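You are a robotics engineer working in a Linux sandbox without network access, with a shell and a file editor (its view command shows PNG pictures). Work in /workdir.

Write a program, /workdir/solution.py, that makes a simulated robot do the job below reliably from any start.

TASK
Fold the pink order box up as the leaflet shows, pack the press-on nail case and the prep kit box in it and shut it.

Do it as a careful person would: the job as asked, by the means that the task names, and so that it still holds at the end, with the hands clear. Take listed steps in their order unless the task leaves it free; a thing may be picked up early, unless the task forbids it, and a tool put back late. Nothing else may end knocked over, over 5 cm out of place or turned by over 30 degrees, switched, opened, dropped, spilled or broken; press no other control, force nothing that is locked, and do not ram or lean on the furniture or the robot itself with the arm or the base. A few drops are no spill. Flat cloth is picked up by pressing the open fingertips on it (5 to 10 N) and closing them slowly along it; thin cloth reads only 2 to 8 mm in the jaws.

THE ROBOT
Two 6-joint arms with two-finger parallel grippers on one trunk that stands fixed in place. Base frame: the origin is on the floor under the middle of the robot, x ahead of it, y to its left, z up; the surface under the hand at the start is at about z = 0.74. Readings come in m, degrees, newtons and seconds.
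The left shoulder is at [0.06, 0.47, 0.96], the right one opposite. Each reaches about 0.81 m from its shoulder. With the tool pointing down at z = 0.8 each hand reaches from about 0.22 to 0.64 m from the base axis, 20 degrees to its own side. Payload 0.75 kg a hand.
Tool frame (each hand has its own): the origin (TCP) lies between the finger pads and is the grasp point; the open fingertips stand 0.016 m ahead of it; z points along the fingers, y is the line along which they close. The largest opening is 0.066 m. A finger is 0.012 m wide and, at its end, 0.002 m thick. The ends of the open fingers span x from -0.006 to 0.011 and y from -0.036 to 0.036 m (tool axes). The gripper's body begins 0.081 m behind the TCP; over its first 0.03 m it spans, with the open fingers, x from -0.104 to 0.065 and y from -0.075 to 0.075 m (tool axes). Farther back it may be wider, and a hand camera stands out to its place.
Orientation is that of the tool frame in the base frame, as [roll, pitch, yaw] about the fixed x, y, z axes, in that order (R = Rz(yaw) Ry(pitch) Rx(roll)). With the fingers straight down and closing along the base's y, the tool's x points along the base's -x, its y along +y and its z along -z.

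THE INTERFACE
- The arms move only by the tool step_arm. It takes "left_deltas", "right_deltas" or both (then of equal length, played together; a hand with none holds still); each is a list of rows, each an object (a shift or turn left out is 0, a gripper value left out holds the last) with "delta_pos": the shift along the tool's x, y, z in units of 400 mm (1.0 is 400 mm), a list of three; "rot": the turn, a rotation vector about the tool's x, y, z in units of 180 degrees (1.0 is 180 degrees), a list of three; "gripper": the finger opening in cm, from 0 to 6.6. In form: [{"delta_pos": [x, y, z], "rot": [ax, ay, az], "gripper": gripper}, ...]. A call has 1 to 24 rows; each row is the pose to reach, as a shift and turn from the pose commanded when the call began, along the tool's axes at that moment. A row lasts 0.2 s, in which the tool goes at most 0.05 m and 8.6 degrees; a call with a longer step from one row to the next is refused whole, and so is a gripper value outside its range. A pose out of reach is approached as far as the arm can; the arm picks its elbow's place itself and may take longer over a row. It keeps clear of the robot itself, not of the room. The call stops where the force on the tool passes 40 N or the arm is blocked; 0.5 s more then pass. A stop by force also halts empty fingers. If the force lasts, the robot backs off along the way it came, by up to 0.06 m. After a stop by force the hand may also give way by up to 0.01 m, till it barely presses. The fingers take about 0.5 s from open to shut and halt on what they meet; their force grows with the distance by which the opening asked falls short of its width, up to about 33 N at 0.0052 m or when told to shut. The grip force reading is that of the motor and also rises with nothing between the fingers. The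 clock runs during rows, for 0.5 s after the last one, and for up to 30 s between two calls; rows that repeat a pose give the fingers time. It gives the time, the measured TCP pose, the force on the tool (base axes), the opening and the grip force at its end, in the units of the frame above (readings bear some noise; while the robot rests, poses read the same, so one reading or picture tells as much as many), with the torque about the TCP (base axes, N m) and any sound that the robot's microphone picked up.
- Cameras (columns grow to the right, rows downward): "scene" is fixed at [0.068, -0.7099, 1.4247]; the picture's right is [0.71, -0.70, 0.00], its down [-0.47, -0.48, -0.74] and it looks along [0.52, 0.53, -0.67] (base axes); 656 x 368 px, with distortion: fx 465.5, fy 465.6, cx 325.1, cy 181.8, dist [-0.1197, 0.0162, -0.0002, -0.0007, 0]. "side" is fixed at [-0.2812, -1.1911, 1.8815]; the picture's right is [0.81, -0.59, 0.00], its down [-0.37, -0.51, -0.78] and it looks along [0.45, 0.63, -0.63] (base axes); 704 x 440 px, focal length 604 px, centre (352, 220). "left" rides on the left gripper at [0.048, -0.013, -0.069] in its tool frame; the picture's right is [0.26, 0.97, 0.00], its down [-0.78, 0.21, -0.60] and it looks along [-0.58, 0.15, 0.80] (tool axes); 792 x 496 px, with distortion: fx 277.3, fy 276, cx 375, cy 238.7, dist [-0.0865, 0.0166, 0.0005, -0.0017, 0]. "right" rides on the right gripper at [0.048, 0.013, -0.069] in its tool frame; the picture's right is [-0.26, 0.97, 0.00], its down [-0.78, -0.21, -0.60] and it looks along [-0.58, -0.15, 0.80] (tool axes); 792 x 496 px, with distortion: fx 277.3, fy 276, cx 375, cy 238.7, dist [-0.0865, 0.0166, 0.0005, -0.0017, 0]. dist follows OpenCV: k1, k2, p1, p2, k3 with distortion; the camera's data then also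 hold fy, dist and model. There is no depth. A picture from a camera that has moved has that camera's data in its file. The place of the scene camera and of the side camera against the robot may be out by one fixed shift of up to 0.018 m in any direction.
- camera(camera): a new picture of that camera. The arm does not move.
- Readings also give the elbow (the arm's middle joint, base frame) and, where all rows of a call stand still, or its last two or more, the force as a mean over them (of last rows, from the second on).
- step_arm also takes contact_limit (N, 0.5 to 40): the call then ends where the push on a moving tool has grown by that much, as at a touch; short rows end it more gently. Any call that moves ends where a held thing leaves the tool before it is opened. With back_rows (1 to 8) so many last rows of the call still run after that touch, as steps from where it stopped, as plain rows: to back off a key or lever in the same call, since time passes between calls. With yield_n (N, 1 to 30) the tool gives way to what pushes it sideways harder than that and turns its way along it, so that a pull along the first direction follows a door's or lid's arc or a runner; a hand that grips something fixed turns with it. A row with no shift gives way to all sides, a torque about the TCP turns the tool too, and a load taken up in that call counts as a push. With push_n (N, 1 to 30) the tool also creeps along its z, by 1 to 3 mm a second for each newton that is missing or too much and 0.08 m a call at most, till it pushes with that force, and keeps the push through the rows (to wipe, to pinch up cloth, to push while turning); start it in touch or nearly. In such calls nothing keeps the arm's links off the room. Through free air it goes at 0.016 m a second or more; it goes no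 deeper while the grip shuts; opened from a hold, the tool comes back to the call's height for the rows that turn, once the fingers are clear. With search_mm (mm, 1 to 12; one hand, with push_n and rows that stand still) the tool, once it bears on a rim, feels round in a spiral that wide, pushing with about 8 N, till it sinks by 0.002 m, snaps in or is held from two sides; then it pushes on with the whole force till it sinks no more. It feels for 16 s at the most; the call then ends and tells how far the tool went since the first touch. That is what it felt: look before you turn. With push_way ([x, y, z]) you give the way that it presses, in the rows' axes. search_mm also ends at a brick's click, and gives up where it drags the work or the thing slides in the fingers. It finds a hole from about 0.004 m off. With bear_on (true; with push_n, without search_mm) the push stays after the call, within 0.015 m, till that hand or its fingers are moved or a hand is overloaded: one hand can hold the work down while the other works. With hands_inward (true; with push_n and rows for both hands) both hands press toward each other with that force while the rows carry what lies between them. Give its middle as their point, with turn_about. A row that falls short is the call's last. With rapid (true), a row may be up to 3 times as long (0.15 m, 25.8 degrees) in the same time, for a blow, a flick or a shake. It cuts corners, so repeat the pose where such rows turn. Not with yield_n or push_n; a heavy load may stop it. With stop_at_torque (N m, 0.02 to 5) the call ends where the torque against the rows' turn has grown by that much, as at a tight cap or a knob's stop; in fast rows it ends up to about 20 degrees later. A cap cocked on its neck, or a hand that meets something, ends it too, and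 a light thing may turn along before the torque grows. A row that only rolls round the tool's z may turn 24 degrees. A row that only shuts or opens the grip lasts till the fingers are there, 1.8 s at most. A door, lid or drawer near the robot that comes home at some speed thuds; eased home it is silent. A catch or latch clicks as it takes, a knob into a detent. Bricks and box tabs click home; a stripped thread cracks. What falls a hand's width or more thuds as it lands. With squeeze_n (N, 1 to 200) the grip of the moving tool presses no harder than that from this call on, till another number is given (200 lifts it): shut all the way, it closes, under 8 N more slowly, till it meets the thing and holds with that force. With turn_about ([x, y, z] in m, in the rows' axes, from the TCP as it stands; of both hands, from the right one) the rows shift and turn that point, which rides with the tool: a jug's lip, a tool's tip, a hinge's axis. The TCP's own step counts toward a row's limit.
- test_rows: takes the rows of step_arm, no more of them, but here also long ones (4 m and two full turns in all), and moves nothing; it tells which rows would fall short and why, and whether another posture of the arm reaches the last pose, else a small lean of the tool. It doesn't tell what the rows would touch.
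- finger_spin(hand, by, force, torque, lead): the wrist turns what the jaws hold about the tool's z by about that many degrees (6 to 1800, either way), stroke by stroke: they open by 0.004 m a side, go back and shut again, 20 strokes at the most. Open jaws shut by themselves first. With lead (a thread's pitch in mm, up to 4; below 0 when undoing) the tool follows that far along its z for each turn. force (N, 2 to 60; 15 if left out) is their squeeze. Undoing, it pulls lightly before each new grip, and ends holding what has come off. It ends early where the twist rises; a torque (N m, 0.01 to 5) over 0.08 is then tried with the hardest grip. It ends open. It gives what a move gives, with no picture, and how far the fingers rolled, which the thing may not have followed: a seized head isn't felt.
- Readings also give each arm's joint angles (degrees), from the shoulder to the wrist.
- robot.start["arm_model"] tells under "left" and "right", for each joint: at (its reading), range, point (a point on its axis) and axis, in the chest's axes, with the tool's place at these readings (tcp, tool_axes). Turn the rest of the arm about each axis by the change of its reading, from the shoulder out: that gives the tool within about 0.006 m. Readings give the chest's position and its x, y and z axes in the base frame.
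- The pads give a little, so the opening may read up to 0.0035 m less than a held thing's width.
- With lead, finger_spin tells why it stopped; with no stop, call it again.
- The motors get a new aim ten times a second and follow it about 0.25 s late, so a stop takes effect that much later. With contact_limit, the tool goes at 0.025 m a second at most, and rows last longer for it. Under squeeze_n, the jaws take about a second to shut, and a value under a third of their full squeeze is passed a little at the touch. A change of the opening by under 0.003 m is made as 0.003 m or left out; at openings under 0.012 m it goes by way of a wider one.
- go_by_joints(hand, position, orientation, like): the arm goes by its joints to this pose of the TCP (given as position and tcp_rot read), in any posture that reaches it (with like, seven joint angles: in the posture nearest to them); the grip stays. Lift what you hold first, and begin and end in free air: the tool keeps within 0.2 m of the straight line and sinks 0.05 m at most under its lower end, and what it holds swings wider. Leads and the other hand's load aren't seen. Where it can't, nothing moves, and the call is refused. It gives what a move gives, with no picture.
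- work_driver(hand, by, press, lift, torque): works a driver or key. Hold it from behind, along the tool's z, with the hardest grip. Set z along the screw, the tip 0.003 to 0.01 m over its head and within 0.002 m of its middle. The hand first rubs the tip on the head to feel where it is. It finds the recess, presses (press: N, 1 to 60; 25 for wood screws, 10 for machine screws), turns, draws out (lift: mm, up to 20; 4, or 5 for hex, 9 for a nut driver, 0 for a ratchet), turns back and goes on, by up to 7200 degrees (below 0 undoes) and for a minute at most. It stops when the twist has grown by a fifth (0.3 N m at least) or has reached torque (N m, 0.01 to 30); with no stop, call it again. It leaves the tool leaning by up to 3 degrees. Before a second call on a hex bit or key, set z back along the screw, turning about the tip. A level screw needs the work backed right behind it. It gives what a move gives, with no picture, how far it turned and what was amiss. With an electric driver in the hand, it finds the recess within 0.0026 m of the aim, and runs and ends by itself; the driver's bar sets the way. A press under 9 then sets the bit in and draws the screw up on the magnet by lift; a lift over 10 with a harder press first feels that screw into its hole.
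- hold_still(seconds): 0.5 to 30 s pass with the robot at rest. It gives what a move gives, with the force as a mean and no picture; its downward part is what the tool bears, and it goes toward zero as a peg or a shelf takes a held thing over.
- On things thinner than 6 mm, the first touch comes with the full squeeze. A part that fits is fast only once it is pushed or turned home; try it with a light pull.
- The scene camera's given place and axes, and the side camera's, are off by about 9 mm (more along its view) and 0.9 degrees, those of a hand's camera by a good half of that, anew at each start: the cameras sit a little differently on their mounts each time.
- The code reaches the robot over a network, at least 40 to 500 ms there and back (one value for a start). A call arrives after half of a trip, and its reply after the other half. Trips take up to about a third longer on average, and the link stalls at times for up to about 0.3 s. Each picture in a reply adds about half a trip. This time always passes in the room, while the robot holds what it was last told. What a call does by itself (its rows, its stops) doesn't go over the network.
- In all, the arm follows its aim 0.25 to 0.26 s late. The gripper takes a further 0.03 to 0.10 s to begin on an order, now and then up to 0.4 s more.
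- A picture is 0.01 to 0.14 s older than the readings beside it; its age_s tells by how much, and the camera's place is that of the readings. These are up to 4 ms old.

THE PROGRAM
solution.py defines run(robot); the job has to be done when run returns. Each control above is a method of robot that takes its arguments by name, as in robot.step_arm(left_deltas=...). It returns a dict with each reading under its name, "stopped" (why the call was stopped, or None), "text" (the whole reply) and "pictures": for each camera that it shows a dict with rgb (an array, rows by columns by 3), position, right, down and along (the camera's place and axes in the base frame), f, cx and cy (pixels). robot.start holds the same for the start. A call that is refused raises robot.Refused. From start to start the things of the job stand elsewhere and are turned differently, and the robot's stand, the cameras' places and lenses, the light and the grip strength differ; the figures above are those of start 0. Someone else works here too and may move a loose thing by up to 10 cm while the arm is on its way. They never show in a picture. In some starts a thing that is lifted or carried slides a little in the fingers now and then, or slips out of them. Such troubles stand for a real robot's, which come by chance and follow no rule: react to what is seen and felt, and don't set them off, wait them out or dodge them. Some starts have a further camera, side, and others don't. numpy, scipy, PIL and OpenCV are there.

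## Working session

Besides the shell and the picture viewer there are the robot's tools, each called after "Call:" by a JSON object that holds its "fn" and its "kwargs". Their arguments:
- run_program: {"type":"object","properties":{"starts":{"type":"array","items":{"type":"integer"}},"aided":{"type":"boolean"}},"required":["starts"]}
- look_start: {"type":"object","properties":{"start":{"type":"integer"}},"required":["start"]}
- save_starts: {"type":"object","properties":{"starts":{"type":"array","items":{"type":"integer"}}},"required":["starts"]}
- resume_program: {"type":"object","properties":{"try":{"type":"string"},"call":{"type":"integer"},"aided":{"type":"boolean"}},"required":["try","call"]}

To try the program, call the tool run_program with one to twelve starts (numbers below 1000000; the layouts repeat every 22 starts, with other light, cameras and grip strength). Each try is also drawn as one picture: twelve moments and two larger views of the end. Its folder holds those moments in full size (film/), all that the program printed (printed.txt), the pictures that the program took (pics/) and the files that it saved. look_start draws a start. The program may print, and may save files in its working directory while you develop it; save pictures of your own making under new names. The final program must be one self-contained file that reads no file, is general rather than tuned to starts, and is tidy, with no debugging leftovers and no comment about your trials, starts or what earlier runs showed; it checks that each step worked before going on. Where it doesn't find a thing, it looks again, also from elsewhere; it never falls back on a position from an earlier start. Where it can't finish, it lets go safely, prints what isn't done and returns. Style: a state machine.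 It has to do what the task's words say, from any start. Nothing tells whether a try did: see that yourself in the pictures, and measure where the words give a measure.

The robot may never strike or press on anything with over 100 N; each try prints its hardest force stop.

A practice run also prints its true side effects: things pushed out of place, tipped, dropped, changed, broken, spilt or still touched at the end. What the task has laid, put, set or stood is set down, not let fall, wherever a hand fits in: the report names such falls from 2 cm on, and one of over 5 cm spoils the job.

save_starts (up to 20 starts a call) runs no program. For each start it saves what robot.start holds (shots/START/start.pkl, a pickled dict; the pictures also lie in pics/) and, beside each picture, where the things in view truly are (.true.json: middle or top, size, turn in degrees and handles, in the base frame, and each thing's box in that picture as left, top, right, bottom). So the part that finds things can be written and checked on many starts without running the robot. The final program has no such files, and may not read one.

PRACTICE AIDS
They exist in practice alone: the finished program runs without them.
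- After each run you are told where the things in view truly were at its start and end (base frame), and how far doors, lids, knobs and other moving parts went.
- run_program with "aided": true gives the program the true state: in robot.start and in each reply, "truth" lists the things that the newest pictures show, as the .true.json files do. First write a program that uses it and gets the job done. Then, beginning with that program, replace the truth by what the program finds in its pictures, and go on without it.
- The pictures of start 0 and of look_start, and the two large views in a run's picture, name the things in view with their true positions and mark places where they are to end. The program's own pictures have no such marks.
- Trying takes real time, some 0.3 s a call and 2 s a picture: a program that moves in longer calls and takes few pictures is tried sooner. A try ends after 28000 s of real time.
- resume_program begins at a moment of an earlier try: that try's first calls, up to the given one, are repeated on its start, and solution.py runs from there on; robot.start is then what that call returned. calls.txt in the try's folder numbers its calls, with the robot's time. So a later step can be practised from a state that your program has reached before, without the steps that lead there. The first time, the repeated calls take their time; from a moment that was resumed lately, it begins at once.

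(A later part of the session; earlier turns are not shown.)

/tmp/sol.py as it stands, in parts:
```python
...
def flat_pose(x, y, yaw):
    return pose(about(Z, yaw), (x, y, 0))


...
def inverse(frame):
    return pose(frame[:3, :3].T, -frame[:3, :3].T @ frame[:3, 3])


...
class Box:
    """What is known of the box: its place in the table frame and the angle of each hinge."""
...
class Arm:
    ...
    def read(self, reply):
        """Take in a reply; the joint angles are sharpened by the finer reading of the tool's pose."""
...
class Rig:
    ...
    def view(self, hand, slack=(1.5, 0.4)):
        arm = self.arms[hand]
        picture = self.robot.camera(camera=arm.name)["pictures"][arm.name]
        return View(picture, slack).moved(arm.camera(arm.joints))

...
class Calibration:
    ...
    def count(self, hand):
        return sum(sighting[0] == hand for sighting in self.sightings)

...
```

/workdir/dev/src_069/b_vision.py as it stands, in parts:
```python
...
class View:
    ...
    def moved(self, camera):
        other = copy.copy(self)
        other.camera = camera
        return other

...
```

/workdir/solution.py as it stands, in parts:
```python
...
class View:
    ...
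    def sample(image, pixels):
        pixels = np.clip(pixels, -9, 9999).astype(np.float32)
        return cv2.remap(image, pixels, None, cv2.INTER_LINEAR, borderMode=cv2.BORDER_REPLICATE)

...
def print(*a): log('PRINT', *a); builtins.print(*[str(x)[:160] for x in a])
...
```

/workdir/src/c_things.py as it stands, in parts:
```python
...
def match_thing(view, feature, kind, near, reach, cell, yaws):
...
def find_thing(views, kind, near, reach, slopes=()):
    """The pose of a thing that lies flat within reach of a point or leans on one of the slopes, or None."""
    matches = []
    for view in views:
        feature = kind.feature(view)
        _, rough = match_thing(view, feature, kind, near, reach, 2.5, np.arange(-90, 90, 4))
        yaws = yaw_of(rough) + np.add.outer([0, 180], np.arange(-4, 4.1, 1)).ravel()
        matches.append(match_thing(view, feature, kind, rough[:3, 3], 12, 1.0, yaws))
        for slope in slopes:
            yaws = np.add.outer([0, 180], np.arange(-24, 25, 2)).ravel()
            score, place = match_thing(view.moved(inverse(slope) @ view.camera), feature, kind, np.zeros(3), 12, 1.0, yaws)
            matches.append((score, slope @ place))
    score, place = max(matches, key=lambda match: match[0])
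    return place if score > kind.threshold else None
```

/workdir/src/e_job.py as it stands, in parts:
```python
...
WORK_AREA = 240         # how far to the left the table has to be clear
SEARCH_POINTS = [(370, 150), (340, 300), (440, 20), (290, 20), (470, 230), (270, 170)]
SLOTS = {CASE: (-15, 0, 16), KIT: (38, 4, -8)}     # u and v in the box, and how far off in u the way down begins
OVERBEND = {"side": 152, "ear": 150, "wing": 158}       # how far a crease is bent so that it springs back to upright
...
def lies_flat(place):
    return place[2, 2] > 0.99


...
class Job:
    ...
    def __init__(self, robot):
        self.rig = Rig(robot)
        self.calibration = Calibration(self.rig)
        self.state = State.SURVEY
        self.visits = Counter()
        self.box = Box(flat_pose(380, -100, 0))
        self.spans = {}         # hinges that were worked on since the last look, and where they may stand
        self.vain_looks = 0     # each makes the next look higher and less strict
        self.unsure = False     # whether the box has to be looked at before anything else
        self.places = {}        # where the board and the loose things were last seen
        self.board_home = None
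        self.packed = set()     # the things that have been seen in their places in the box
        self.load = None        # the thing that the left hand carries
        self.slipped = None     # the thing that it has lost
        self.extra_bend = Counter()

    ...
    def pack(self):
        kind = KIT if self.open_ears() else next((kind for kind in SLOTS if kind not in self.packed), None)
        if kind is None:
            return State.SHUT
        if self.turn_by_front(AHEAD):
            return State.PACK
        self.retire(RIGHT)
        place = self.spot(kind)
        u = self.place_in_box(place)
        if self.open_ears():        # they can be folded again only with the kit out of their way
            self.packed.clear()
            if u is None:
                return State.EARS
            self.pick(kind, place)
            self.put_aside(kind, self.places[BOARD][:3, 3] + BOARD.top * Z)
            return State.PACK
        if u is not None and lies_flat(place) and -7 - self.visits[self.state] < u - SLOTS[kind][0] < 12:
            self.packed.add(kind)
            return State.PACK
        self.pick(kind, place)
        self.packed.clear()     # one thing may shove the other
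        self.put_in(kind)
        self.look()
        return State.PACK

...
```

```bash
cd /workdir; python3 - <<'EOF'
p='src/e_job.py'; s=open(p).read()
def rep(a,b):
    global s
    assert s.count(a)==1,(a,s.count(a)); s=s.replace(a,b)
rep('''        if u is not None and lies_flat(place) and -7 - self.visits[self.state] < u - SLOTS[kind][0] < 12:''',
    '''        if u is not None and lies_flat(place) and abs(u - SLOTS[kind][0]) < 5 + self.visits[self.state]:''')
rep('''Box(flat_pose(380, -100, 0))''','''Box(flat_pose(*SEARCH_CENTRE, 0))''')
rep('''SEARCH_POINTS = [(370, 150), (340, 300), (440, 20), (290, 20), (470, 230), (270, 170)]
''','''SEARCH_CENTRE = (380, -100)     # of the area that is searched for the blank
SEARCH_POINTS = [(370, 150), (340, 300), (440, 20), (290, 20), (470, 230), (270, 170)]      # for the loose things
''')
open(p,'w').write(s)
p='src/c_things.py'; s=open(p).read()
rep('''            yaws = np.add.outer([0, 180], np.arange(-24, 25, 2)).ravel()
            score, place = match_thing(view.moved(inverse(slope) @ view.camera), feature, kind, np.zeros(3), 12, 1.0, yaws)
''','''            levelled = view.moved(inverse(slope) @ view.camera)
            score, place = match_thing(levelled, feature, kind, np.zeros(3), 12, 1.0, np.r_[-24:25:2, 156:205:2])
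''')
open(p,'w').write(s)
EOF
cat src/b_vision.py; cat dev/build.py
```

```text
# ---------------------------------------------------------------- pictures

class View:
    """A picture, the pose of its camera in the table frame and how far that pose may be out."""

    def __init__(self, picture, slack=(9.0, 1.0)):
        self.focal = np.array([picture["f"], picture.get("fy", picture["f"])])
        self.centre = np.array([picture["cx"], picture["cy"]])
        self.distortion = picture.get("dist", np.zeros(5))
        axes = np.column_stack([picture["right"], picture["down"], picture["along"]])
        self.camera = pose(Rotation.from_matrix(axes).as_matrix(), np.array(picture["position"]) * 1000 - TABLE_TOP)
        self.slack = slack
        self.colour = cv2.GaussianBlur(np.asarray(picture["rgb"], np.float32), (0, 0), 0.6)
        self.light = self.colour.mean(2)
        self.magenta = self.colour @ np.float32([1, -2, 1])     # a warm or cold cast hardly changes it
        self.pink = 3 * self.magenta / (np.minimum(self.light, 130) + 30)      # about 1 on the card, 0 on the table
        card = np.clip((self.pink - 0.4) / 0.2, -1, 1) * (self.light > 25)
        lit = self.light > 0.45 * np.average(self.light, weights=(card > 0.9) + 1e-6)
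        self.card = (card * (lit | (card > 0))).astype(np.float32)      # 1 on the card, -1 off it, 0 on the dark fingers

    def moved(self, camera):
        other = copy.copy(self)
        other.camera = camera
        return other

    def project(self, points):
        """Pixels of the points, and which of them lie in the picture."""
        local = apply(inverse(self.camera), points)
        x, y = np.moveaxis(local[..., :2] / np.maximum(local[..., 2:], 1e-3), -1, 0)
        k1, k2, p1, p2, k3 = self.distortion
        r2 = np.minimum(x * x + y * y, 4)
        gain = 1 + r2 * (k1 + r2 * (k2 + r2 * k3))
        pixels = np.stack([x * gain + 2 * p1 * x * y + p2 * (r2 + 2 * x * x),
                           y * gain + 2 * p2 * x * y + p1 * (r2 + 2 * y * y)], -1) * self.focal + self.centre
        inside = (pixels > 4).all(-1) & (pixels < np.array(self.light.shape[::-1]) - 5).all(-1)
        return pixels, inside & (r2 < 4) & (local[..., 2] > 15)

    def slopes(self, points, normals):
        """How far each point's pixel moves along its normal for a mm along each axis."""
        pixels = self.project(points[:, None] + np.vstack([np.zeros(3), np.eye(3) * 0.1]))[0]
        return np.einsum("pak,pk->pa", pixels[:, 1:] - pixels[:, :1], normals) / 0.1

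    @staticmethod
    def sample(image, pixels):
        pixels = np.clip(pixels, -9, 9999).astype(np.float32)
        return cv2.remap(image, pixels, None, cv2.INTER_LINEAR, borderMode=cv2.BORDER_REPLICATE)

    def plan(self, image, grid, height=0.0):
        """The image as seen from straight above on a level plane; zero where it shows nothing."""
        pixels, inside = self.project(grid.points(height))
        return (self.sample(image, pixels).T * inside.T).T


class Grid:
    """A raster on the table: columns along x, rows along y."""

    def __init__(self, centre, reach, cell):
        self.cell = cell
        self.middle = int(reach / cell)
        self.corner = np.array(centre[:2], float) - self.middle * cell
        self.shape = (2 * self.middle + 1,) * 2

    def points(self, height):
        rows, columns = np.indices(self.shape)
        return np.dstack([self.corner[0] + columns * self.cell, self.corner[1] + rows * self.cell,
                          np.full(self.shape, height)])

    def paint(self, canvas, polygon, value):
        cells = np.round((polygon[:, :2] - self.corner) / self.cell * 16).astype(np.int32)
        cv2.fillConvexPoly(canvas, cells, value, shift=4)

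    def slide(self, evidence, pattern, reach):
        """Match of the pattern with the evidence for every shift up to reach."""
        margin = int(reach / self.cell)
        padded = cv2.copyMakeBorder(evidence, *[margin] * 4, cv2.BORDER_CONSTANT, value=0)
        return cv2.matchTemplate(padded, pattern, cv2.TM_CCORR)

    def peak(self, match):
        """The best match and its shift."""
        _, best, _, cell = cv2.minMaxLoc(match)
        return best, (np.array(cell) - np.array(match.shape[::-1]) // 2) * self.cell


def summit(scores, steps):
    """Height and place, finer than a step, of the highest score in each row."""
    rows = np.arange(len(scores))
    best = np.clip(scores.argmax(1), 1, scores.shape[1] - 2)
    before, top, after = (scores[rows, best + k] for k in (-1, 0, 1))
    fine = np.clip((before - after) / np.minimum(before - 2 * top + after, -1e-6), -1, 1)
    return top, steps[best] + fine * (steps[1] - steps[0]) / 2


def camera_mount(view, mount, opening):
    """The hand camera's pose in the tool frame, corrected by where it sees the fingertips."""
    points, ways, signs = [], [], []
    for side in (1, -1):
        near, far, outer = (np.array([x, side * (opening / 2 + y), 16])
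                            for x, y in ((8.3, -0.44), (-1.35, -0.44), (8.3, 1.8)))
        for start, way, parts, sign in ((near, far - near, (0.2, 0.8), side),
                                        (outer, np.array([0.207, 0.415 * side, -1]), (2, 22), -side),
                                        (far, np.array([-0.35, 0.094 * side, -1]), (2, 22), side)):
            points += [start + way * part for part in np.linspace(*parts, 8)]
            ways += [way] * 8
            signs += [sign] * 8
    points = np.array(points)
    view = view.moved(mount)
    along = unit(view.project(points + 0.01 * np.array(ways))[0] - view.project(points)[0])
    normals = along[:, ::-1] * [-1, 1] * np.array(signs)[:, None]

    shifts = np.stack(np.meshgrid(*[np.arange(-10, 10.1, 0.8)] * 3), -1).reshape(-1, 3)
    pixels = view.project(points - shifts[:, None])[0]
    brightness = np.log(view.light + 15)
    contrast = view.sample(brightness, pixels + 2 * normals) - view.sample(brightness, pixels - 2 * normals)
    mount = shift(*shifts[np.clip(contrast, -0.2, 0.7).mean(1).argmax()]) @ mount
    steps = np.arange(-5, 5.01, 0.25)
    for _ in range(4):
        view = view.moved(mount)
        profile = view.sample(view.light, view.project(points)[0][:, None] + normals[:, None] * steps[:, None])
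        height, miss = summit(profile[:, 8:] - profile[:, :-8], steps[4:-4])
        slopes = -view.slopes(points, normals)
        weighted = slopes.T * (height > 15) / (1 + (miss / 0.8) ** 2)
        mount = shift(*np.linalg.solve(weighted @ slopes + 0.01 * np.eye(3), weighted @ miss)) @ mount
    return mount, (height > 15).mean()


# ---------------------------------------------------------------- seeing the box

class Outline:
    """Points along the card's cut edges and folds, and the panels as screens that hide them."""

    def __init__(self):
        names = list(PANELS)
        self.polygons, rows = [], []
        self.borders = np.tile([0.0, 0.0, -1.0], (len(names), 8, 1))
        self.moves = np.zeros((len(names), len(HINGES)), bool)
        for index, (name, panel) in enumerate(PANELS.items()):
            corners = np.array(panel.hinge + panel.corners + sum(panel.cuts, []), np.float32)
            hull = cv2.convexHull(corners)[:, 0].astype(float)
            middle = hull.mean(0)
            self.polygons.append(on_card(hull))
            for k, (start, end) in enumerate(zip(hull, np.roll(hull, 1, 0))):
                out = self.outward(start, end, middle)
                self.borders[index, k] = *out, -out @ start
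            lines = [(pair, index) for cut in panel.cuts for pair in zip(cut, cut[1:])]
            if panel.parent:
                parent = names.index(panel.parent)
                self.moves[index] = self.moves[parent]
                self.moves[index, index - 1] = True
                lines.append((panel.hinge, parent))
            for line, neighbour in lines:
                start, end = np.array(line, float)
                length = np.linalg.norm(end - start)
                for distance in np.linspace(3, length - 3, int(length / 6) + 1) if length > 12 else ():
                    rows.append((start + (end - start) * distance / length,
                                 self.outward(start, end, middle), index, neighbour))
        places, outs, self.panel, self.neighbour = map(np.array, zip(*rows))
        self.points, self.outs = on_card(places), np.c_[outs, np.zeros(len(outs))]
        self.fold = self.panel != self.neighbour
        self.fluted = ~self.fold & (np.abs(self.outs[:, 1]) > 0.3)     # these edges show the pale core

    @staticmethod
    def outward(start, end, middle):
        normal = unit((end - start)[::-1] * [1, -1])
        return normal * np.sign(normal @ (start - middle))

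    def hidden(self, frames, eye, points, chosen):
        turns, places = frames[:, :3, :3], frames[:, None, :3, 3]
        ends, start = (points - places) @ turns, (eye - places) @ turns
        part = (HALF_CARD - start[..., 2]) / (ends[..., 2] - start[..., 2] + 1e-9)
        hits = start + (ends - start) * part[..., None]
        hits[..., 2] = 1
        within = (hits @ self.borders.transpose(0, 2, 1)).max(2) < 0
        return (within & (part > 0) & ((1 - part) * np.linalg.norm(points - eye, axis=1) > 2 + self.fold[chosen])).any(0)

    def trace(self, view, frames, steps, chosen):
        """Score, at these steps across each visible edge point, how much the picture looks like that edge."""
        turns = frames[self.panel[chosen], :3, :3]
        points = np.einsum("pij,pj->pi", turns, self.points[chosen]) + frames[self.panel[chosen], :3, 3]
        eye = view.camera[:3, 3]
        pixels, inside = view.project(points)
        seen = inside & ~self.hidden(frames, eye, points, chosen)
        chosen, turns, points, pixels = chosen[seen], turns[seen], points[seen], pixels[seen]
        if not len(chosen):
            return chosen, points, pixels, pixels, np.zeros((0, len(steps)))
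        outs, faces = np.einsum("pij,pj->pi", turns, self.outs[chosen]), turns[:, :, 2]
        along = unit(view.project(points + np.cross(faces, outs))[0] - pixels)
        normals = along[:, ::-1] * [-1, 1]
        slopes = view.slopes(points, normals)
        sign = np.where((slopes * outs).sum(1) < 0, -1, 1)[:, None]
        normals, slopes = normals * sign, slopes * sign

        fold, fluted = self.fold[chosen], self.fluted[chosen]
        others = np.einsum("pij,pj->pi", frames[self.neighbour[chosen], :3, :3], self.outs[chosen])
        slant = (unit(eye - points) * faces).sum(1)
        facing = np.sign(slant)
        crease = fold & ((others * outs).sum(1) > cos(15)) & (facing > 0)
        rim = ~fold | ((slopes * others).sum(1) < 0)
        surface = HALF_CARD * facing * (slopes * faces).sum(1)
        start = np.select([crease | fluted, fold], [surface, HALF_CARD * np.linalg.norm(slopes, axis=1)], np.abs(surface))

        def across(image, distance, origin=start):
            return view.sample(image, pixels[:, None] + normals[:, None] * (origin[:, None] + steps + distance)[..., None])

        inner, outer = across(view.pink, -3), across(view.pink, 4)
        off_card = (inner > 0.45) & (outer < 0.45) & (across(view.light, 4) > 32)
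        drop = (across(view.magenta, -1) - across(view.magenta, 1)) * off_card
        flanks = np.minimum(inner, outer)
        core = 30 * (flanks - across(view.pink, 0, 0 * start)) * (flanks > 0.45)
        banks = across(view.light, -3), across(view.light, 3)
        groove = (3 * (np.minimum(*banks) - across(view.light, 0)) - np.abs(np.subtract(*banks))) * (flanks > 0.45)
        distinct = rim & (fold | (np.abs(slant) > 0.1))     # a panel seen edge-on has its outline on its own fold
        scores = np.maximum.reduce([drop * distinct[:, None], core * fluted[:, None], groove * crease[:, None]])
        keep = rim | crease
        return chosen[keep], points[keep], pixels[keep], normals[keep], scores[keep]


OUTLINE = Outline()
EVERY_POINT = np.arange(len(OUTLINE.points))
Fit = namedtuple("Fit", "box views support share certainty")


def polygons_of(box):
    return [apply(frame, polygon) for frame, polygon in zip(box.frames(), OUTLINE.polygons)]


def locate_box(views, box, reach, turn):
    """Shift and turn the box on the table to where its silhouette covers the most pink."""
    grid = Grid(box.place[:3, 3], 340 + reach, 4.0)
    plans = [view.plan(view.card, grid) for view in views]
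    best = (-np.inf, box)
    for yaw in np.arange(-turn, turn + 1, 3):
        turned = box.changed(place=box.place @ flat_pose(0, 0, yaw))
        polygons, match = polygons_of(turned), 0
        for view, plan in zip(views, plans):
            eye, pattern = view.camera[:3, 3], np.zeros(grid.shape, np.float32)
            for polygon in polygons:
                grid.paint(pattern, eye + (polygon - eye) * eye[2] / np.maximum(eye[2] - polygon[:, 2:], 20), 1)
            match = match + grid.slide(plan, pattern, reach)
        score, move = grid.peak(match)
        if score > best[0]:
            best = (score, turned.changed(place=shift(*move) @ turned.place))
    return best[1]


def support(views, box, chosen=EVERY_POINT, blur=1.5):
    """How many of the chosen edge points the pictures bear out."""
    frames, steps = box.frames(), np.linspace(-blur, blur, 5)
    scores = [OUTLINE.trace(view, frames, steps, chosen)[4] for view in views]
    return sum(np.clip((score.max(1) - 5) / 15, 0, 1).sum() for score in scores)


def coverage(views, box):
    """How much pink, less how much else, lies within the box's silhouette; weighted to compare with its support."""
    polygons, total = polygons_of(box), 0.0
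    for view in views:
        card = view.card[::3, ::3]
        silhouette = np.zeros(card.shape, np.uint8)
        corners = np.round(np.clip(view.project(np.vstack(polygons))[0], -3000, 3000) * 16 / 3).astype(np.int32)
        for polygon in np.split(corners, np.cumsum([len(polygon) for polygon in polygons])[:-1]):
            cv2.fillConvexPoly(silhouette, polygon, 1, shift=4)
        total += card[silhouette > 0].sum()
    return total / 8


def lit_points(views, box):
    """How many edge points the pictures should show; those behind the dark fingers do not count."""
    traces = [OUTLINE.trace(view, box.frames(), np.zeros(1), EVERY_POINT)[2] for view in views]
    return 1 + sum((view.sample(view.light, pixels[:, None]) > 40).sum()
                   for view, pixels in zip(views, traces) if len(pixels))


def search_hinge(views, box, name, span):
    """Try one hinge at all angles within the span."""
    chosen = EVERY_POINT[OUTLINE.moves[OUTLINE.panel, HINGES.index(name)]]
    angles = np.arange(span[0], span[1] + 1, 2.5)
    return max((box.changed({name: angle}) for angle in angles),
               key=lambda other: support(views, other, chosen, 2.0) + coverage(views, other)
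               - 0.03 * abs(other.angles[name] - box.angles[name]))


def refine_box(views, box, reaches, place_slack=(15, 5), hinge_slack=4.0, lifted=False):
    """Fit the box's pose and hinges, and small corrections of the cameras, to the edges nearby."""
    def spread(millimetres, degrees):
        return [millimetres] * 3 + [np.radians(degrees)] * 3

    slack = np.array(spread(*place_slack) + [np.radians(hinge_slack)] * len(HINGES)
                     + sum((spread(*view.slack) for view in views), []))
    if not lifted:
        slack[2:5] = 0.2, 0.001, 0.001
    total, first_camera = np.zeros(len(slack)), 6 + len(HINGES)
    for reach in reaches:
        frames, steps = box.frames(), np.arange(-reach, reach + 0.01, 0.5)
        lines = np.array([apply(frame, HINGE_LINES[name]) for frame, name in zip(frames[1:], HINGES)])
        axes = unit(lines[:, 1] - lines[:, 0])
        slopes, misses = [], []
        for index, view in enumerate(views):
            chosen, points, _, normals, scores = OUTLINE.trace(view, frames, steps, EVERY_POINT)
            height, miss = summit(scores, steps)
            good = (height > 9) & ((reach <= 12) | ~OUTLINE.fold[chosen])
            chosen, points, slope = chosen[good], points[good], view.slopes(points, normals)[good]
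            rows = np.zeros((len(points), len(slack)))
            rows[:, :6] = np.c_[slope, np.cross(points - box.place[:3, 3], slope)]
            rows[:, 6:first_camera] = (np.einsum("phk,pk->ph", np.cross(axes, points[:, None] - lines[:, 0]), slope)
                                       * OUTLINE.moves[OUTLINE.panel[chosen]])
            rows[:, first_camera + 6 * index:][:, :6] = -np.c_[slope, np.cross(points - view.camera[:3, 3], slope)]
            slopes.append(rows)
            misses.append(miss[good])
        slopes, misses, step = np.vstack(slopes), np.concatenate(misses), np.zeros(len(slack))
        noise = max(reach / 3, 1.5)
        for scale in (4, 2, 1, 1):
            weighted = slopes.T / (1 + ((misses - slopes @ step) / (scale * noise / 2)) ** 2) / noise ** 2
            certainty = weighted @ slopes + np.diag(slack ** -2)
            step = np.linalg.solve(certainty, weighted @ misses - total / slack ** 2)
        total += step

        def corrected(frame, change):
            return pose(rotation(change[3:6]) @ frame[:3, :3], frame[:3, 3] + change[:3])

        turned = {name: box.angles[name] + np.degrees(change) for name, change in zip(HINGES, step[6:])}
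        box = box.changed(turned, corrected(box.place, step))
        views = [view.moved(corrected(view.camera, step[first_camera + 6 * index:])) for index, view in enumerate(views)]
    borne_out = support(views, box)
    return Fit(box, views, borne_out, borne_out / lit_points(views, box), weighted @ slopes)


def resect(view, blank):
    """Where the camera stands against the flat blank, or None; it may be tilted by some degrees more than is known."""
    def guesses():
        yield view
        for tilt in [(0, 0)] + [(size * cos(way), size * sin(way)) for size in (3, 6) for way in range(0, 360, 60)]:
            tilted = view.moved(pivot(rotation(np.radians([*tilt, 0])), view.camera[:3, 3]) @ view.camera)
            yield tilted.moved(blank.place @ inverse(locate_box([tilted], blank, 120, 15).place) @ tilted.camera)

    best = None
    for guess in guesses():
        fit = refine_box([guess], blank, (24, 20, 12, 12, 8, 5, 4, 3), (0.01, 0.01), 0.01)
        best = fit if best is None or fit.support > best.support else best
        if best.share > 0.78 and best.support > 120:
            break
    return best if best.share > 0.6 and best.support > 100 else None


def recognise_box(views, box, spans, strictness=1.0):
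    """The box as the pictures show it, or None. The spans give the range of each hinge that may have turned far."""
    def merit(fit):
        return fit.support + coverage(fit.views, fit.box)

    def fit_from(guess):
        rough = [refine_box(views, start, (20, 12, 8, 5), hinge_slack=1.5)
                 for start in (guess, locate_box(views, guess, 130, 15))]
        guess = max(rough, key=merit).box.changed({name: guess.angles[name] for name in spans})
        for name, span in [*spans.items()] * 2:
            guess = search_hinge(views, guess, name, span)
        return refine_box(views, guess, (8, 5, 4, 3))

    guesses = [box.changed({name: part * box.angles[name] for name in spans}) for part in (1, 0.5, 0)]
    best = max(map(fit_from, guesses if spans else [box]), key=merit)
    return best.box if min(best.share / 0.45, best.support / 120) > strictness else None
import sys,glob
def source(dev=False):
    fs=sorted(glob.glob('/workdir/src/[a-y]_*.py'))+(['/workdir/src/z_dev.py'] if dev else [])
    return ''.join(open(f).read() for f in fs)
def load():
    import types; m=types.ModuleType('sol'); sys.modules['sol']=m; open('/tmp/sol.py','w').write(source()); exec(compile(source(),'/tmp/sol.py','exec'),m.__dict__); return m
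if __name__=='__main__': open('/workdir/solution.py','w').write(source())
```

```bash
cd /workdir; python3 dev/build.py; python3 -m pyflakes solution.py 2>&1 | head; awk 'length>124' solution.py; grep -n -i -E "open\(|pickle|truth|debug|SAB|trial" solution.py; wc -l solution.py; cp -r src dev/src_077; cp solution.py dev/solution_077.py; python3 - <<'EOF'
import ast,re
s=open('/workdir/solution.py').read()
t=ast.parse(s)
names=[n.name for n in ast.walk(t) if isinstance(n,(ast.FunctionDef,ast.ClassDef))]+[x.id for n in t.body if isinstance(n,ast.Assign) for tt in n.targets for x in ast.walk(tt) if isinstance(x,ast.Name)]
print('used once:',[n for n in set(names) if len(re.findall(r'\b'+n+r'\b',s))<2])
import random; random.seed(5)
L=list(range(22)); random.shuffle(L); L+=random.sample(range(22),2)
print([random.randrange(100,45000)*22+l for l in L])
EOF
```

```text
python3.13: No module named pyflakes
1817 solution.py
used once: ['survey', 'inner_wall', 'press_wall', 'tidy', 'fetch_blank', 'press_lid', 'back_wall', 'front_wall', 'clear_table']
[264724, 563696, 232316, 105929, 202277, 893125, 892434, 643550, 184869, 192867, 4757, 9857, 304174, 312879, 241328, 242227, 419312, 454410, 288964, 779647, 979492, 904373, 297453, 264118]
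```

Call:
{"fn": "run_program", "kwargs": {"starts": [264724,563696,232316,105929,202277,893125,892434,643550,184869,192867,4757,9857]}}

```text
start 264724: the program ran to its end; ended at 1122 s after 398 calls; force stops 0; side effects: none; picture: runs/077_start264724/film.png
truly, at the start (base frame, m): pink order box middle [0.387, -0.202, 0.741], turned -90.0 degrees; press-on nail case middle [0.337, 0.09, 0.754], turned -87.0 degrees; pink order box inside top [0.389, -0.202, 0.743], turned -90.0 degrees; prep kit box middle [0.411, 0.09, 0.754], turned -95.0 degrees; order board middle [0.375, 0.09, 0.743], turned -90.0 degrees; pink order box front wall middle [0.292, -0.203, 0.741], turned to -0.0 degrees (shut 90.0, open 0.0); pink order box wall top middle [0.26, -0.203, 0.741], turned to -0.0 degrees (shut 90.0, open 0.0); pink order box right front ear middle [0.295, -0.318, 0.741], turned to -0.0 degrees (shut 90.0, open 0.0); pink order box right side middle [0.388, -0.317, 0.741], turned to -0.0 degrees (shut 90.0, open 0.0); pink order box left side middle [0.386, -0.087, 0.741], turned to -0.0 degrees (shut 90.0, open 0.0); pink order box left front ear middle [0.293, -0.088, 0.741], turned to -0.0 degrees (shut 90.0, open 0.0); pink order box inner wall middle [0.228, -0.203, 0.741], turned to -0.0 degrees (shut 90.0, open 0.0); pink order box back wall middle [0.482, -0.201, 0.741], turned to -0.0 degrees (shut 90.0, open 0.0); pink order box left back ear middle [0.479, -0.086, 0.741], turned to 0.0 degrees (shut 90.0, open 0.0); pink order box right back ear middle [0.48, -0.316, 0.741], turned to 0.0 degrees (shut 90.0, open 0.0); pink order box lid middle [0.572, -0.201, 0.741], turned to -0.0 degrees (shut 90.0, open 0.0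)
truly, at the end (base frame, m): pink order box middle [0.308, -0.115, 0.741], turned 179.0 degrees; press-on nail case middle [0.311, -0.098, 0.751], turned 180.0 degrees; pink order box inside top [0.308, -0.117, 0.743], turned 179.0 degrees; prep kit box middle [0.314, -0.153, 0.751], turned -179.0 degrees; pink order box wall top middle [0.308, -0.052, 0.799], turned to 89.1 degrees (shut 90.0, open 0.0); pink order box front wall middle [0.309, -0.048, 0.77], turned to 89.5 degrees (shut 90.0, open 0.0); pink order box lid flap middle [0.308, -0.06, 0.776], turned to 87.2 degrees (shut 90.0, open 0.0); pink order box back wall middle [0.307, -0.183, 0.77], turned to 87.8 degrees (shut 90.0, open 0.0); pink order box inner wall middle [0.308, -0.055, 0.77], turned to 91.1 degrees (shut 90.0, open 0.0); pink order box right front ear middle [0.251, -0.051, 0.77], turned to 89.6 degrees (shut 90.0, open 0.0); pink order box left front ear middle [0.366, -0.052, 0.77], turned to 89.6 degrees (shut 90.0, open 0.0); pink order box right back ear middle [0.25, -0.178, 0.77], turned to 89.5 degrees (shut 90.0, open 0.0); pink order box left back ear middle [0.365, -0.179, 0.77], turned to 89.5 degrees (shut 90.0, open 0.0); order board middle [0.377, 0.097, 0.743], turned -90.0 degrees; pink order box lid middle [0.308, -0.122, 0.799], turned to 91.6 degrees (shut 90.0, open 0.0); pink order box right lid wing middle [0.228, -0.118, 0.778], turned to 94.4 degrees (shut 90.0, open 0.0)
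truly, parts that move: pink order box front wall turns from 90 (shut) to 0 (open) degrees: -0 at the start, -1.5 to 90.4 on the way, 89.5 at the end; pink order box wall top turns from 90 (shut) to 0 (open) degrees: -0 at the start, -0.1 to 97.9 on the way, 89.1 at the end; pink order box right front ear turns from 90 (shut) to 0 (open) degrees: -0 at the start, -39.4 to 149.8 on the way, 89.6 at the end; pink order box right side turns from 90 (shut) to 0 (open) degrees: -0 at the start, -0 to 149.5 on the way, 89.9 at the end; pink order box left side turns from 90 (shut) to 0 (open) degrees: -0 at the start, -0 to 151.8 on the way, 89.9 at the end; pink order box left front ear turns from 90 (shut) to 0 (open) degrees: -0 at the start, -48.3 to 144.7 on the way, 89.6 at the end; pink order box inner wall turns from 90 (shut) to 0 (open) degrees: -0 at the start, -0 to 109.4 on the way, 91.1 at the end; pink order box back wall turns from 90 (shut) to 0 (open) degrees: -0 at the start, -1.5 to 90.5 on the way, 87.8 at the end
The box is folded, packed and shut.

start 563696: the program ran to its end; ended at 1092 s after 393 calls; force stops 0; side effects: none; picture: runs/077_start563696/film.png
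truly, at the start (base frame, m): pink order box middle [0.358, -0.155, 0.741], turned -87.0 degrees; press-on nail case middle [0.287, 0.14, 0.754], turned -87.0 degrees; pink order box inside top [0.36, -0.155, 0.743], turned -87.0 degrees; prep kit box middle [0.361, 0.14, 0.754], turned -95.0 degrees; order board middle [0.325, 0.14, 0.743], turned -90.0 degrees; pink order box front wall middle [0.263, -0.159, 0.741], turned to -0.0 degrees (shut 90.0, open 0.0); pink order box left side middle [0.353, -0.04, 0.741], turned to -0.0 degrees (shut 90.0, open 0.0); pink order box wall top middle [0.231, -0.161, 0.741], turned to -0.0 degrees (shut 90.0, open 0.0); pink order box left front ear middle [0.261, -0.044, 0.741], turned to -0.0 degrees (shut 90.0, open 0.0); pink order box inner wall middle [0.2, -0.162, 0.741], turned to -0.0 degrees (shut 90.0, open 0.0); pink order box right side middle [0.363, -0.27, 0.741], turned to -0.0 degrees (shut 90.0, open 0.0); pink order box left back ear middle [0.446, -0.036, 0.741], turned to 0.0 degrees (shut 90.0, open 0.0); pink order box back wall middle [0.453, -0.151, 0.741], turned to -0.0 degrees (shut 90.0, open 0.0); pink order box right front ear middle [0.271, -0.274, 0.741], turned to -0.0 degrees (shut 90.0, open 0.0); pink order box right back ear middle [0.456, -0.266, 0.741], turned to 0.0 degrees (shut 90.0, open 0.0); pink order box left lid wing middle [0.542, -0.044, 0.741], turned to 0.0 degrees (shut 90.0, open 0.0)
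truly, at the end (base frame, m): pink order box middle [0.311, -0.112, 0.741], turned 179.0 degrees; press-on nail case middle [0.315, -0.098, 0.751], turned 180.0 degrees; pink order box inside top [0.311, -0.114, 0.743], turned 179.0 degrees; prep kit box middle [0.314, -0.149, 0.751], turned -179.0 degrees; pink order box wall top middle [0.312, -0.049, 0.799], turned to 88.7 degrees (shut 90.0, open 0.0); pink order box front wall middle [0.312, -0.045, 0.77], turned to 89.6 degrees (shut 90.0, open 0.0); pink order box lid flap middle [0.311, -0.057, 0.776], turned to 87.0 degrees (shut 90.0, open 0.0); pink order box back wall middle [0.309, -0.18, 0.77], turned to 87.8 degrees (shut 90.0, open 0.0); pink order box inner wall middle [0.312, -0.052, 0.771], turned to 91.7 degrees (shut 90.0, open 0.0); pink order box right front ear middle [0.254, -0.048, 0.77], turned to 89.6 degrees (shut 90.0, open 0.0); pink order box left front ear middle [0.369, -0.05, 0.77], turned to 89.6 degrees (shut 90.0, open 0.0); pink order box left back ear middle [0.367, -0.177, 0.77], turned to 89.5 degrees (shut 90.0, open 0.0); pink order box right back ear middle [0.252, -0.175, 0.77], turned to 89.5 degrees (shut 90.0, open 0.0); pink order box lid middle [0.31, -0.119, 0.799], turned to 91.6 degrees (shut 90.0, open 0.0); order board middle [0.325, 0.15, 0.743], turned -90.0 degrees; pink order box left lid wing middle [0.391, -0.117, 0.778], turned to 94.6 degrees (shut 90.0, open 0.0)
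truly, parts that move: pink order box front wall turns from 90 (shut) to 0 (open) degrees: -0 at the start, -0.2 to 90.4 on the way, 89.6 at the end; pink order box left side turns from 90 (shut) to 0 (open) degrees: -0 at the start, -0 to 153 on the way, 89.9 at the end; pink order box wall top turns from 90 (shut) to 0 (open) degrees: -0 at the start, -0.1 to 98 on the way, 88.7 at the end; pink order box left front ear turns from 90 (shut) to 0 (open) degrees: -0 at the start, -52.4 to 144.4 on the way, 89.6 at the end; pink order box inner wall turns from 90 (shut) to 0 (open) degrees: -0 at the start, -0 to 110.2 on the way, 91.7 at the end; pink order box right side turns from 90 (shut) to 0 (open) degrees: -0 at the start, -0 to 154.1 on the way, 90 at the end; pink order box left back ear turns from 90 (shut) to 0 (open) degrees: 0 at the start, -52.3 to 145.6 on the way, 89.5 at the end; pink order box back wall turns from 90 (shut) to 0 (open) degrees: -0 at the start, -1.4 to 90.5 on the way, 87.8 at the end
The box is folded, packed and shut.

start 232316: the program ran to its end; ended at 1305 s after 420 calls; force stops 0; side effects: none; picture: runs/077_start232316/film.png
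truly, at the start (base frame, m): pink order box middle [0.345, -0.159, 0.741], turned -86.0 degrees; press-on nail case middle [0.287, 0.14, 0.754], turned -87.0 degrees; pink order box inside top [0.347, -0.159, 0.743], turned -86.0 degrees; prep kit box middle [0.361, 0.14, 0.754], turned -95.0 degrees; order board middle [0.325, 0.14, 0.743], turned -90.0 degrees; pink order box left side middle [0.336, -0.044, 0.741], turned to -0.0 degrees (shut 90.0, open 0.0); pink order box left back ear middle [0.429, -0.037, 0.741], turned to 0.0 degrees (shut 90.0, open 0.0); pink order box left front ear middle [0.244, -0.051, 0.741], turned to -0.0 degrees (shut 90.0, open 0.0); pink order box front wall middle [0.25, -0.166, 0.741], turned to -0.0 degrees (shut 90.0, open 0.0); pink order box left lid wing middle [0.525, -0.041, 0.741], turned to 0.0 degrees (shut 90.0, open 0.0); pink order box wall top middle [0.219, -0.169, 0.741], turned to -0.0 degrees (shut 90.0, open 0.0); pink order box right side middle [0.354, -0.274, 0.741], turned to -0.0 degrees (shut 90.0, open 0.0); pink order box right front ear middle [0.262, -0.281, 0.741], turned to -0.0 degrees (shut 90.0, open 0.0); pink order box inner wall middle [0.187, -0.171, 0.741], turned to -0.0 degrees (shut 90.0, open 0.0); pink order box back wall middle [0.44, -0.151, 0.741], turned to -0.0 degrees (shut 90.0, open 0.0); pink order box right back ear middle [0.447, -0.266, 0.741], turned to 0.0 degrees (shut 90.0, open 0.0)
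truly, at the end (base frame, m): pink order box middle [0.3, -0.107, 0.741], turned -180.0 degrees; press-on nail case middle [0.304, -0.091, 0.751], turned -180.0 degrees; pink order box inside top [0.3, -0.109, 0.743], turned -180.0 degrees; prep kit box middle [0.306, -0.142, 0.751], turned -180.0 degrees; pink order box wall top middle [0.3, -0.044, 0.799], turned to 87.2 degrees (shut 90.0, open 0.0); pink order box front wall middle [0.3, -0.04, 0.77], turned to 89.5 degrees (shut 90.0, open 0.0); pink order box lid flap middle [0.3, -0.052, 0.776], turned to 88.0 degrees (shut 90.0, open 0.0); pink order box inner wall middle [0.3, -0.047, 0.771], turned to 92.2 degrees (shut 90.0, open 0.0); pink order box back wall middle [0.301, -0.175, 0.77], turned to 87.8 degrees (shut 90.0, open 0.0); pink order box left front ear middle [0.357, -0.043, 0.77], turned to 89.6 degrees (shut 90.0, open 0.0); pink order box right front ear middle [0.243, -0.044, 0.77], turned to 89.6 degrees (shut 90.0, open 0.0); pink order box left back ear middle [0.358, -0.17, 0.77], turned to 89.5 degrees (shut 90.0, open 0.0); pink order box right back ear middle [0.244, -0.171, 0.77], turned to 89.5 degrees (shut 90.0, open 0.0); pink order box lid middle [0.301, -0.114, 0.799], turned to 91.7 degrees (shut 90.0, open 0.0); order board middle [0.325, 0.15, 0.743], turned -89.0 degrees; pink order box left lid wing middle [0.381, -0.11, 0.778], turned to 94.1 degrees (shut 90.0, open 0.0)
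truly, parts that move: pink order box left side turns from 90 (shut) to 0 (open) degrees: -0 at the start, -0 to 151.5 on the way, 90 at the end; pink order box left back ear turns from 90 (shut) to 0 (open) degrees: 0 at the start, -47.3 to 145.9 on the way, 89.5 at the end; pink order box left front ear turns from 90 (shut) to 0 (open) degrees: -0 at the start, -47.3 to 144.7 on the way, 89.6 at the end; pink order box front wall turns from 90 (shut) to 0 (open) degrees: -0 at the start, -0.4 to 90.4 on the way, 89.5 at the end; pink order box left lid wing turns from 90 (shut) to 0 (open) degrees: 0 at the start, 0 to 158.3 on the way, 94.1 at the end; pink order box wall top turns from 90 (shut) to 0 (open) degrees: -0 at the start, -0.2 to 98.4 on the way, 87.2 at the end; pink order box right side turns from 90 (shut) to 0 (open) degrees: -0 at the start, -0 to 152.9 on the way, 90.6 at the end; pink order box right front ear turns from 90 (shut) to 0 (open) degrees: -0 at the start, -52.3 to 149.9 on the way, 89.6 at the end
Setback while trying to fold the back wall up and crease the flap: the right hand holds 0.0 mm
The box is folded, packed and shut.

start 105929: the program ran to its end; ended at 1194 s after 432 calls; force stops 0; side effects: none; picture: runs/077_start105929/film.png
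truly, at the start (base frame, m): pink order box middle [0.353, -0.16, 0.741], turned -98.0 degrees; press-on nail case middle [0.287, 0.14, 0.754], turned -87.0 degrees; pink order box inside top [0.354, -0.16, 0.743], turned -98.0 degrees; prep kit box middle [0.361, 0.14, 0.754], turned -95.0 degrees; order board middle [0.325, 0.14, 0.743], turned -90.0 degrees; pink order box front wall middle [0.258, -0.147, 0.741], turned to -0.0 degrees (shut 90.0, open 0.0); pink order box left side middle [0.368, -0.046, 0.741], turned to -0.0 degrees (shut 90.0, open 0.0); pink order box wall top middle [0.227, -0.143, 0.741], turned to -0.0 degrees (shut 90.0, open 0.0); pink order box left front ear middle [0.276, -0.033, 0.741], turned to -0.0 degrees (shut 90.0, open 0.0); pink order box back wall middle [0.447, -0.173, 0.741], turned to -0.0 degrees (shut 90.0, open 0.0); pink order box inner wall middle [0.195, -0.139, 0.741], turned to -0.0 degrees (shut 90.0, open 0.0); pink order box left back ear middle [0.46, -0.058, 0.741], turned to 0.0 degrees (shut 90.0, open 0.0); pink order box right side middle [0.337, -0.274, 0.741], turned to -0.0 degrees (shut 90.0, open 0.0); pink order box right front ear middle [0.245, -0.261, 0.741], turned to -0.0 degrees (shut 90.0, open 0.0); pink order box right back ear middle [0.429, -0.286, 0.741], turned to 0.0 degrees (shut 90.0, open 0.0); pink order box lid middle [0.536, -0.185, 0.741], turned to -0.0 degrees (shut 90.0, open 0.0)
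truly, at the end (base frame, m): pink order box middle [0.302, -0.109, 0.741], turned 180.0 degrees; press-on nail case middle [0.304, -0.094, 0.751], turned 179.0 degrees; pink order box inside top [0.302, -0.111, 0.743], turned 180.0 degrees; prep kit box middle [0.308, -0.147, 0.751], turned -180.0 degrees; pink order box wall top middle [0.302, -0.045, 0.799], turned to 86.8 degrees (shut 90.0, open 0.0); pink order box back wall middle [0.302, -0.177, 0.77], turned to 87.8 degrees (shut 90.0, open 0.0); pink order box front wall middle [0.302, -0.042, 0.77], turned to 89.5 degrees (shut 90.0, open 0.0); pink order box lid flap middle [0.302, -0.054, 0.776], turned to 88.1 degrees (shut 90.0, open 0.0); pink order box inner wall middle [0.302, -0.049, 0.771], turned to 92.5 degrees (shut 90.0, open 0.0); pink order box left back ear middle [0.359, -0.173, 0.77], turned to 89.5 degrees (shut 90.0, open 0.0); pink order box right front ear middle [0.245, -0.045, 0.77], turned to 89.6 degrees (shut 90.0, open 0.0); pink order box left front ear middle [0.359, -0.046, 0.77], turned to 89.6 degrees (shut 90.0, open 0.0); pink order box right back ear middle [0.244, -0.172, 0.77], turned to 89.5 degrees (shut 90.0, open 0.0); pink order box lid middle [0.302, -0.116, 0.799], turned to 91.6 degrees (shut 90.0, open 0.0); order board middle [0.327, 0.15, 0.743], turned -90.0 degrees; pink order box left lid wing middle [0.382, -0.113, 0.778], turned to 94.2 degrees (shut 90.0, open 0.0)
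truly, parts that move: pink order box front wall turns from 90 (shut) to 0 (open) degrees: -0 at the start, -0 to 90.4 on the way, 89.5 at the end; pink order box left side turns from 90 (shut) to 0 (open) degrees: -0 at the start, -0 to 150.6 on the way, 89.6 at the end; pink order box wall top turns from 90 (shut) to 0 (open) degrees: -0 at the start, -0.1 to 98.3 on the way, 86.8 at the end; pink order box left front ear turns from 90 (shut) to 0 (open) degrees: -0 at the start, -43.8 to 144.9 on the way, 89.6 at the end; pink order box back wall turns from 90 (shut) to 0 (open) degrees: -0 at the start, -1.4 to 90.5 on the way, 87.8 at the end; pink order box inner wall turns from 90 (shut) to 0 (open) degrees: -0 at the start, -0 to 109.7 on the way, 92.5 at the end; pink order box left back ear turns from 90 (shut) to 0 (open) degrees: 0 at the start, -43.7 to 145 on the way, 89.5 at the end; pink order box right side turns from 90 (shut) to 0 (open) degrees: -0 at the start, -0 to 151.6 on the way, 90 at the end
Setback while trying to fold the sides up: the card's edge slipped off the fingertip
The box is folded, packed and shut.

start 202277: the program ran to its end; ended at 1201 s after 436 calls; force stops 0; side effects: none; picture: runs/077_start202277/film.png
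truly, at the start (base frame, m): pink order box middle [0.357, -0.25, 0.741], turned -95.0 degrees; press-on nail case middle [0.287, 0.04, 0.754], turned -87.0 degrees; pink order box inside top [0.359, -0.25, 0.743], turned -95.0 degrees; prep kit box middle [0.361, 0.04, 0.754], turned -95.0 degrees; order board middle [0.325, 0.04, 0.743], turned -90.0 degrees; pink order box right side middle [0.347, -0.365, 0.741], turned to -0.0 degrees (shut 90.0, open 0.0); pink order box right back ear middle [0.439, -0.373, 0.741], turned to 0.0 degrees (shut 90.0, open 0.0); pink order box back wall middle [0.452, -0.258, 0.741], turned to -0.0 degrees (shut 90.0, open 0.0); pink order box right front ear middle [0.255, -0.356, 0.741], turned to -0.0 degrees (shut 90.0, open 0.0); pink order box right lid wing middle [0.535, -0.369, 0.741], turned to 0.0 degrees (shut 90.0, open 0.0); pink order box left front ear middle [0.275, -0.127, 0.741], turned to -0.0 degrees (shut 90.0, open 0.0); pink order box lid middle [0.541, -0.266, 0.741], turned to -0.0 degrees (shut 90.0, open 0.0); pink order box front wall middle [0.262, -0.241, 0.741], turned to -0.0 degrees (shut 90.0, open 0.0); pink order box left side middle [0.367, -0.135, 0.741], turned to -0.0 degrees (shut 90.0, open 0.0); pink order box wall top middle [0.23, -0.239, 0.741], turned to -0.0 degrees (shut 90.0, open 0.0); pink order box left back ear middle [0.459, -0.144, 0.741], turned to 0.0 degrees (shut 90.0, open 0.0)
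truly, at the end (base frame, m): pink order box middle [0.314, -0.112, 0.741], turned -180.0 degrees; press-on nail case middle [0.316, -0.095, 0.751], turned -180.0 degrees; pink order box inside top [0.314, -0.114, 0.743], turned -180.0 degrees; prep kit box middle [0.318, -0.148, 0.751], turned 180.0 degrees; pink order box wall top middle [0.314, -0.048, 0.799], turned to 88.1 degrees (shut 90.0, open 0.0); order board middle [0.327, 0.06, 0.743], turned -90.0 degrees; pink order box back wall middle [0.314, -0.18, 0.77], turned to 87.8 degrees (shut 90.0, open 0.0); pink order box front wall middle [0.314, -0.045, 0.77], turned to 89.5 degrees (shut 90.0, open 0.0); pink order box lid flap middle [0.314, -0.057, 0.775], turned to 87.8 degrees (shut 90.0, open 0.0); pink order box inner wall middle [0.314, -0.052, 0.771], turned to 91.3 degrees (shut 90.0, open 0.0); pink order box left front ear middle [0.371, -0.048, 0.77], turned to 89.6 degrees (shut 90.0, open 0.0); pink order box left back ear middle [0.371, -0.175, 0.77], turned to 89.5 degrees (shut 90.0, open 0.0); pink order box right front ear middle [0.256, -0.049, 0.77], turned to 89.6 degrees (shut 90.0, open 0.0); pink order box right back ear middle [0.257, -0.175, 0.77], turned to 89.5 degrees (shut 90.0, open 0.0); pink order box lid middle [0.314, -0.119, 0.799], turned to 91.8 degrees (shut 90.0, open 0.0); pink order box left lid wing middle [0.394, -0.116, 0.778], turned to 95.0 degrees (shut 90.0, open 0.0)
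truly, parts that move: pink order box right side turns from 90 (shut) to 0 (open) degrees: -0 at the start, -0 to 151.8 on the way, 90 at the end; pink order box right back ear turns from 90 (shut) to 0 (open) degrees: 0 at the start, -48 to 148.7 on the way, 89.5 at the end; pink order box back wall turns from 90 (shut) to 0 (open) degrees: -0 at the start, -1.3 to 90.5 on the way, 87.8 at the end; pink order box right front ear turns from 90 (shut) to 0 (open) degrees: -0 at the start, -48.1 to 149.7 on the way, 89.6 at the end; pink order box right lid wing turns from 90 (shut) to 0 (open) degrees: 0 at the start, 0 to 154.8 on the way, 92.3 at the end; pink order box left front ear turns from 90 (shut) to 0 (open) degrees: -0 at the start, -42.4 to 146.5 on the way, 89.6 at the end; pink order box lid turns from 90 (shut) to 0 (open) degrees: -0 at the start, -0.1 to 91.8 on the way, 91.8 at the end; pink order box front wall turns from 90 (shut) to 0 (open) degrees: -0 at the start, -0.8 to 90.4 on the way, 89.5 at the end
Setback while trying to fold the sides up: the card's edge slipped off the fingertip
The box is folded, packed and shut.

start 893125: the program ran to its end; ended at 1119 s after 404 calls; force stops 0; side effects: none; picture: runs/077_start893125/film.png
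truly, at the start (base frame, m): pink order box middle [0.344, -0.156, 0.741], turned -87.0 degrees; press-on nail case middle [0.287, 0.14, 0.754], turned -87.0 degrees; pink order box inside top [0.346, -0.156, 0.743], turned -87.0 degrees; prep kit box middle [0.361, 0.14, 0.754], turned -95.0 degrees; pink order box right back ear middle [0.442, -0.267, 0.741], turned to 0.0 degrees (shut 90.0, open 0.0); pink order box right side middle [0.349, -0.271, 0.741], turned to -0.0 degrees (shut 90.0, open 0.0); pink order box right lid wing middle [0.537, -0.251, 0.741], turned to 0.0 degrees (shut 90.0, open 0.0); pink order box back wall middle [0.439, -0.152, 0.741], turned to -0.0 degrees (shut 90.0, open 0.0); pink order box lid middle [0.529, -0.148, 0.741], turned to -0.0 degrees (shut 90.0, open 0.0); pink order box right front ear middle [0.257, -0.275, 0.741], turned to -0.0 degrees (shut 90.0, open 0.0); order board middle [0.325, 0.14, 0.743], turned -90.0 degrees; pink order box lid flap middle [0.614, -0.144, 0.741], turned to -0.0 degrees (shut 90.0, open 0.0); pink order box front wall middle [0.249, -0.16, 0.741], turned to -0.0 degrees (shut 90.0, open 0.0); pink order box left front ear middle [0.247, -0.045, 0.741], turned to -0.0 degrees (shut 90.0, open 0.0); pink order box left side middle [0.339, -0.041, 0.741], turned to -0.0 degrees (shut 90.0, open 0.0); pink order box left back ear middle [0.432, -0.037, 0.741], turned to 0.0 degrees (shut 90.0, open 0.0)
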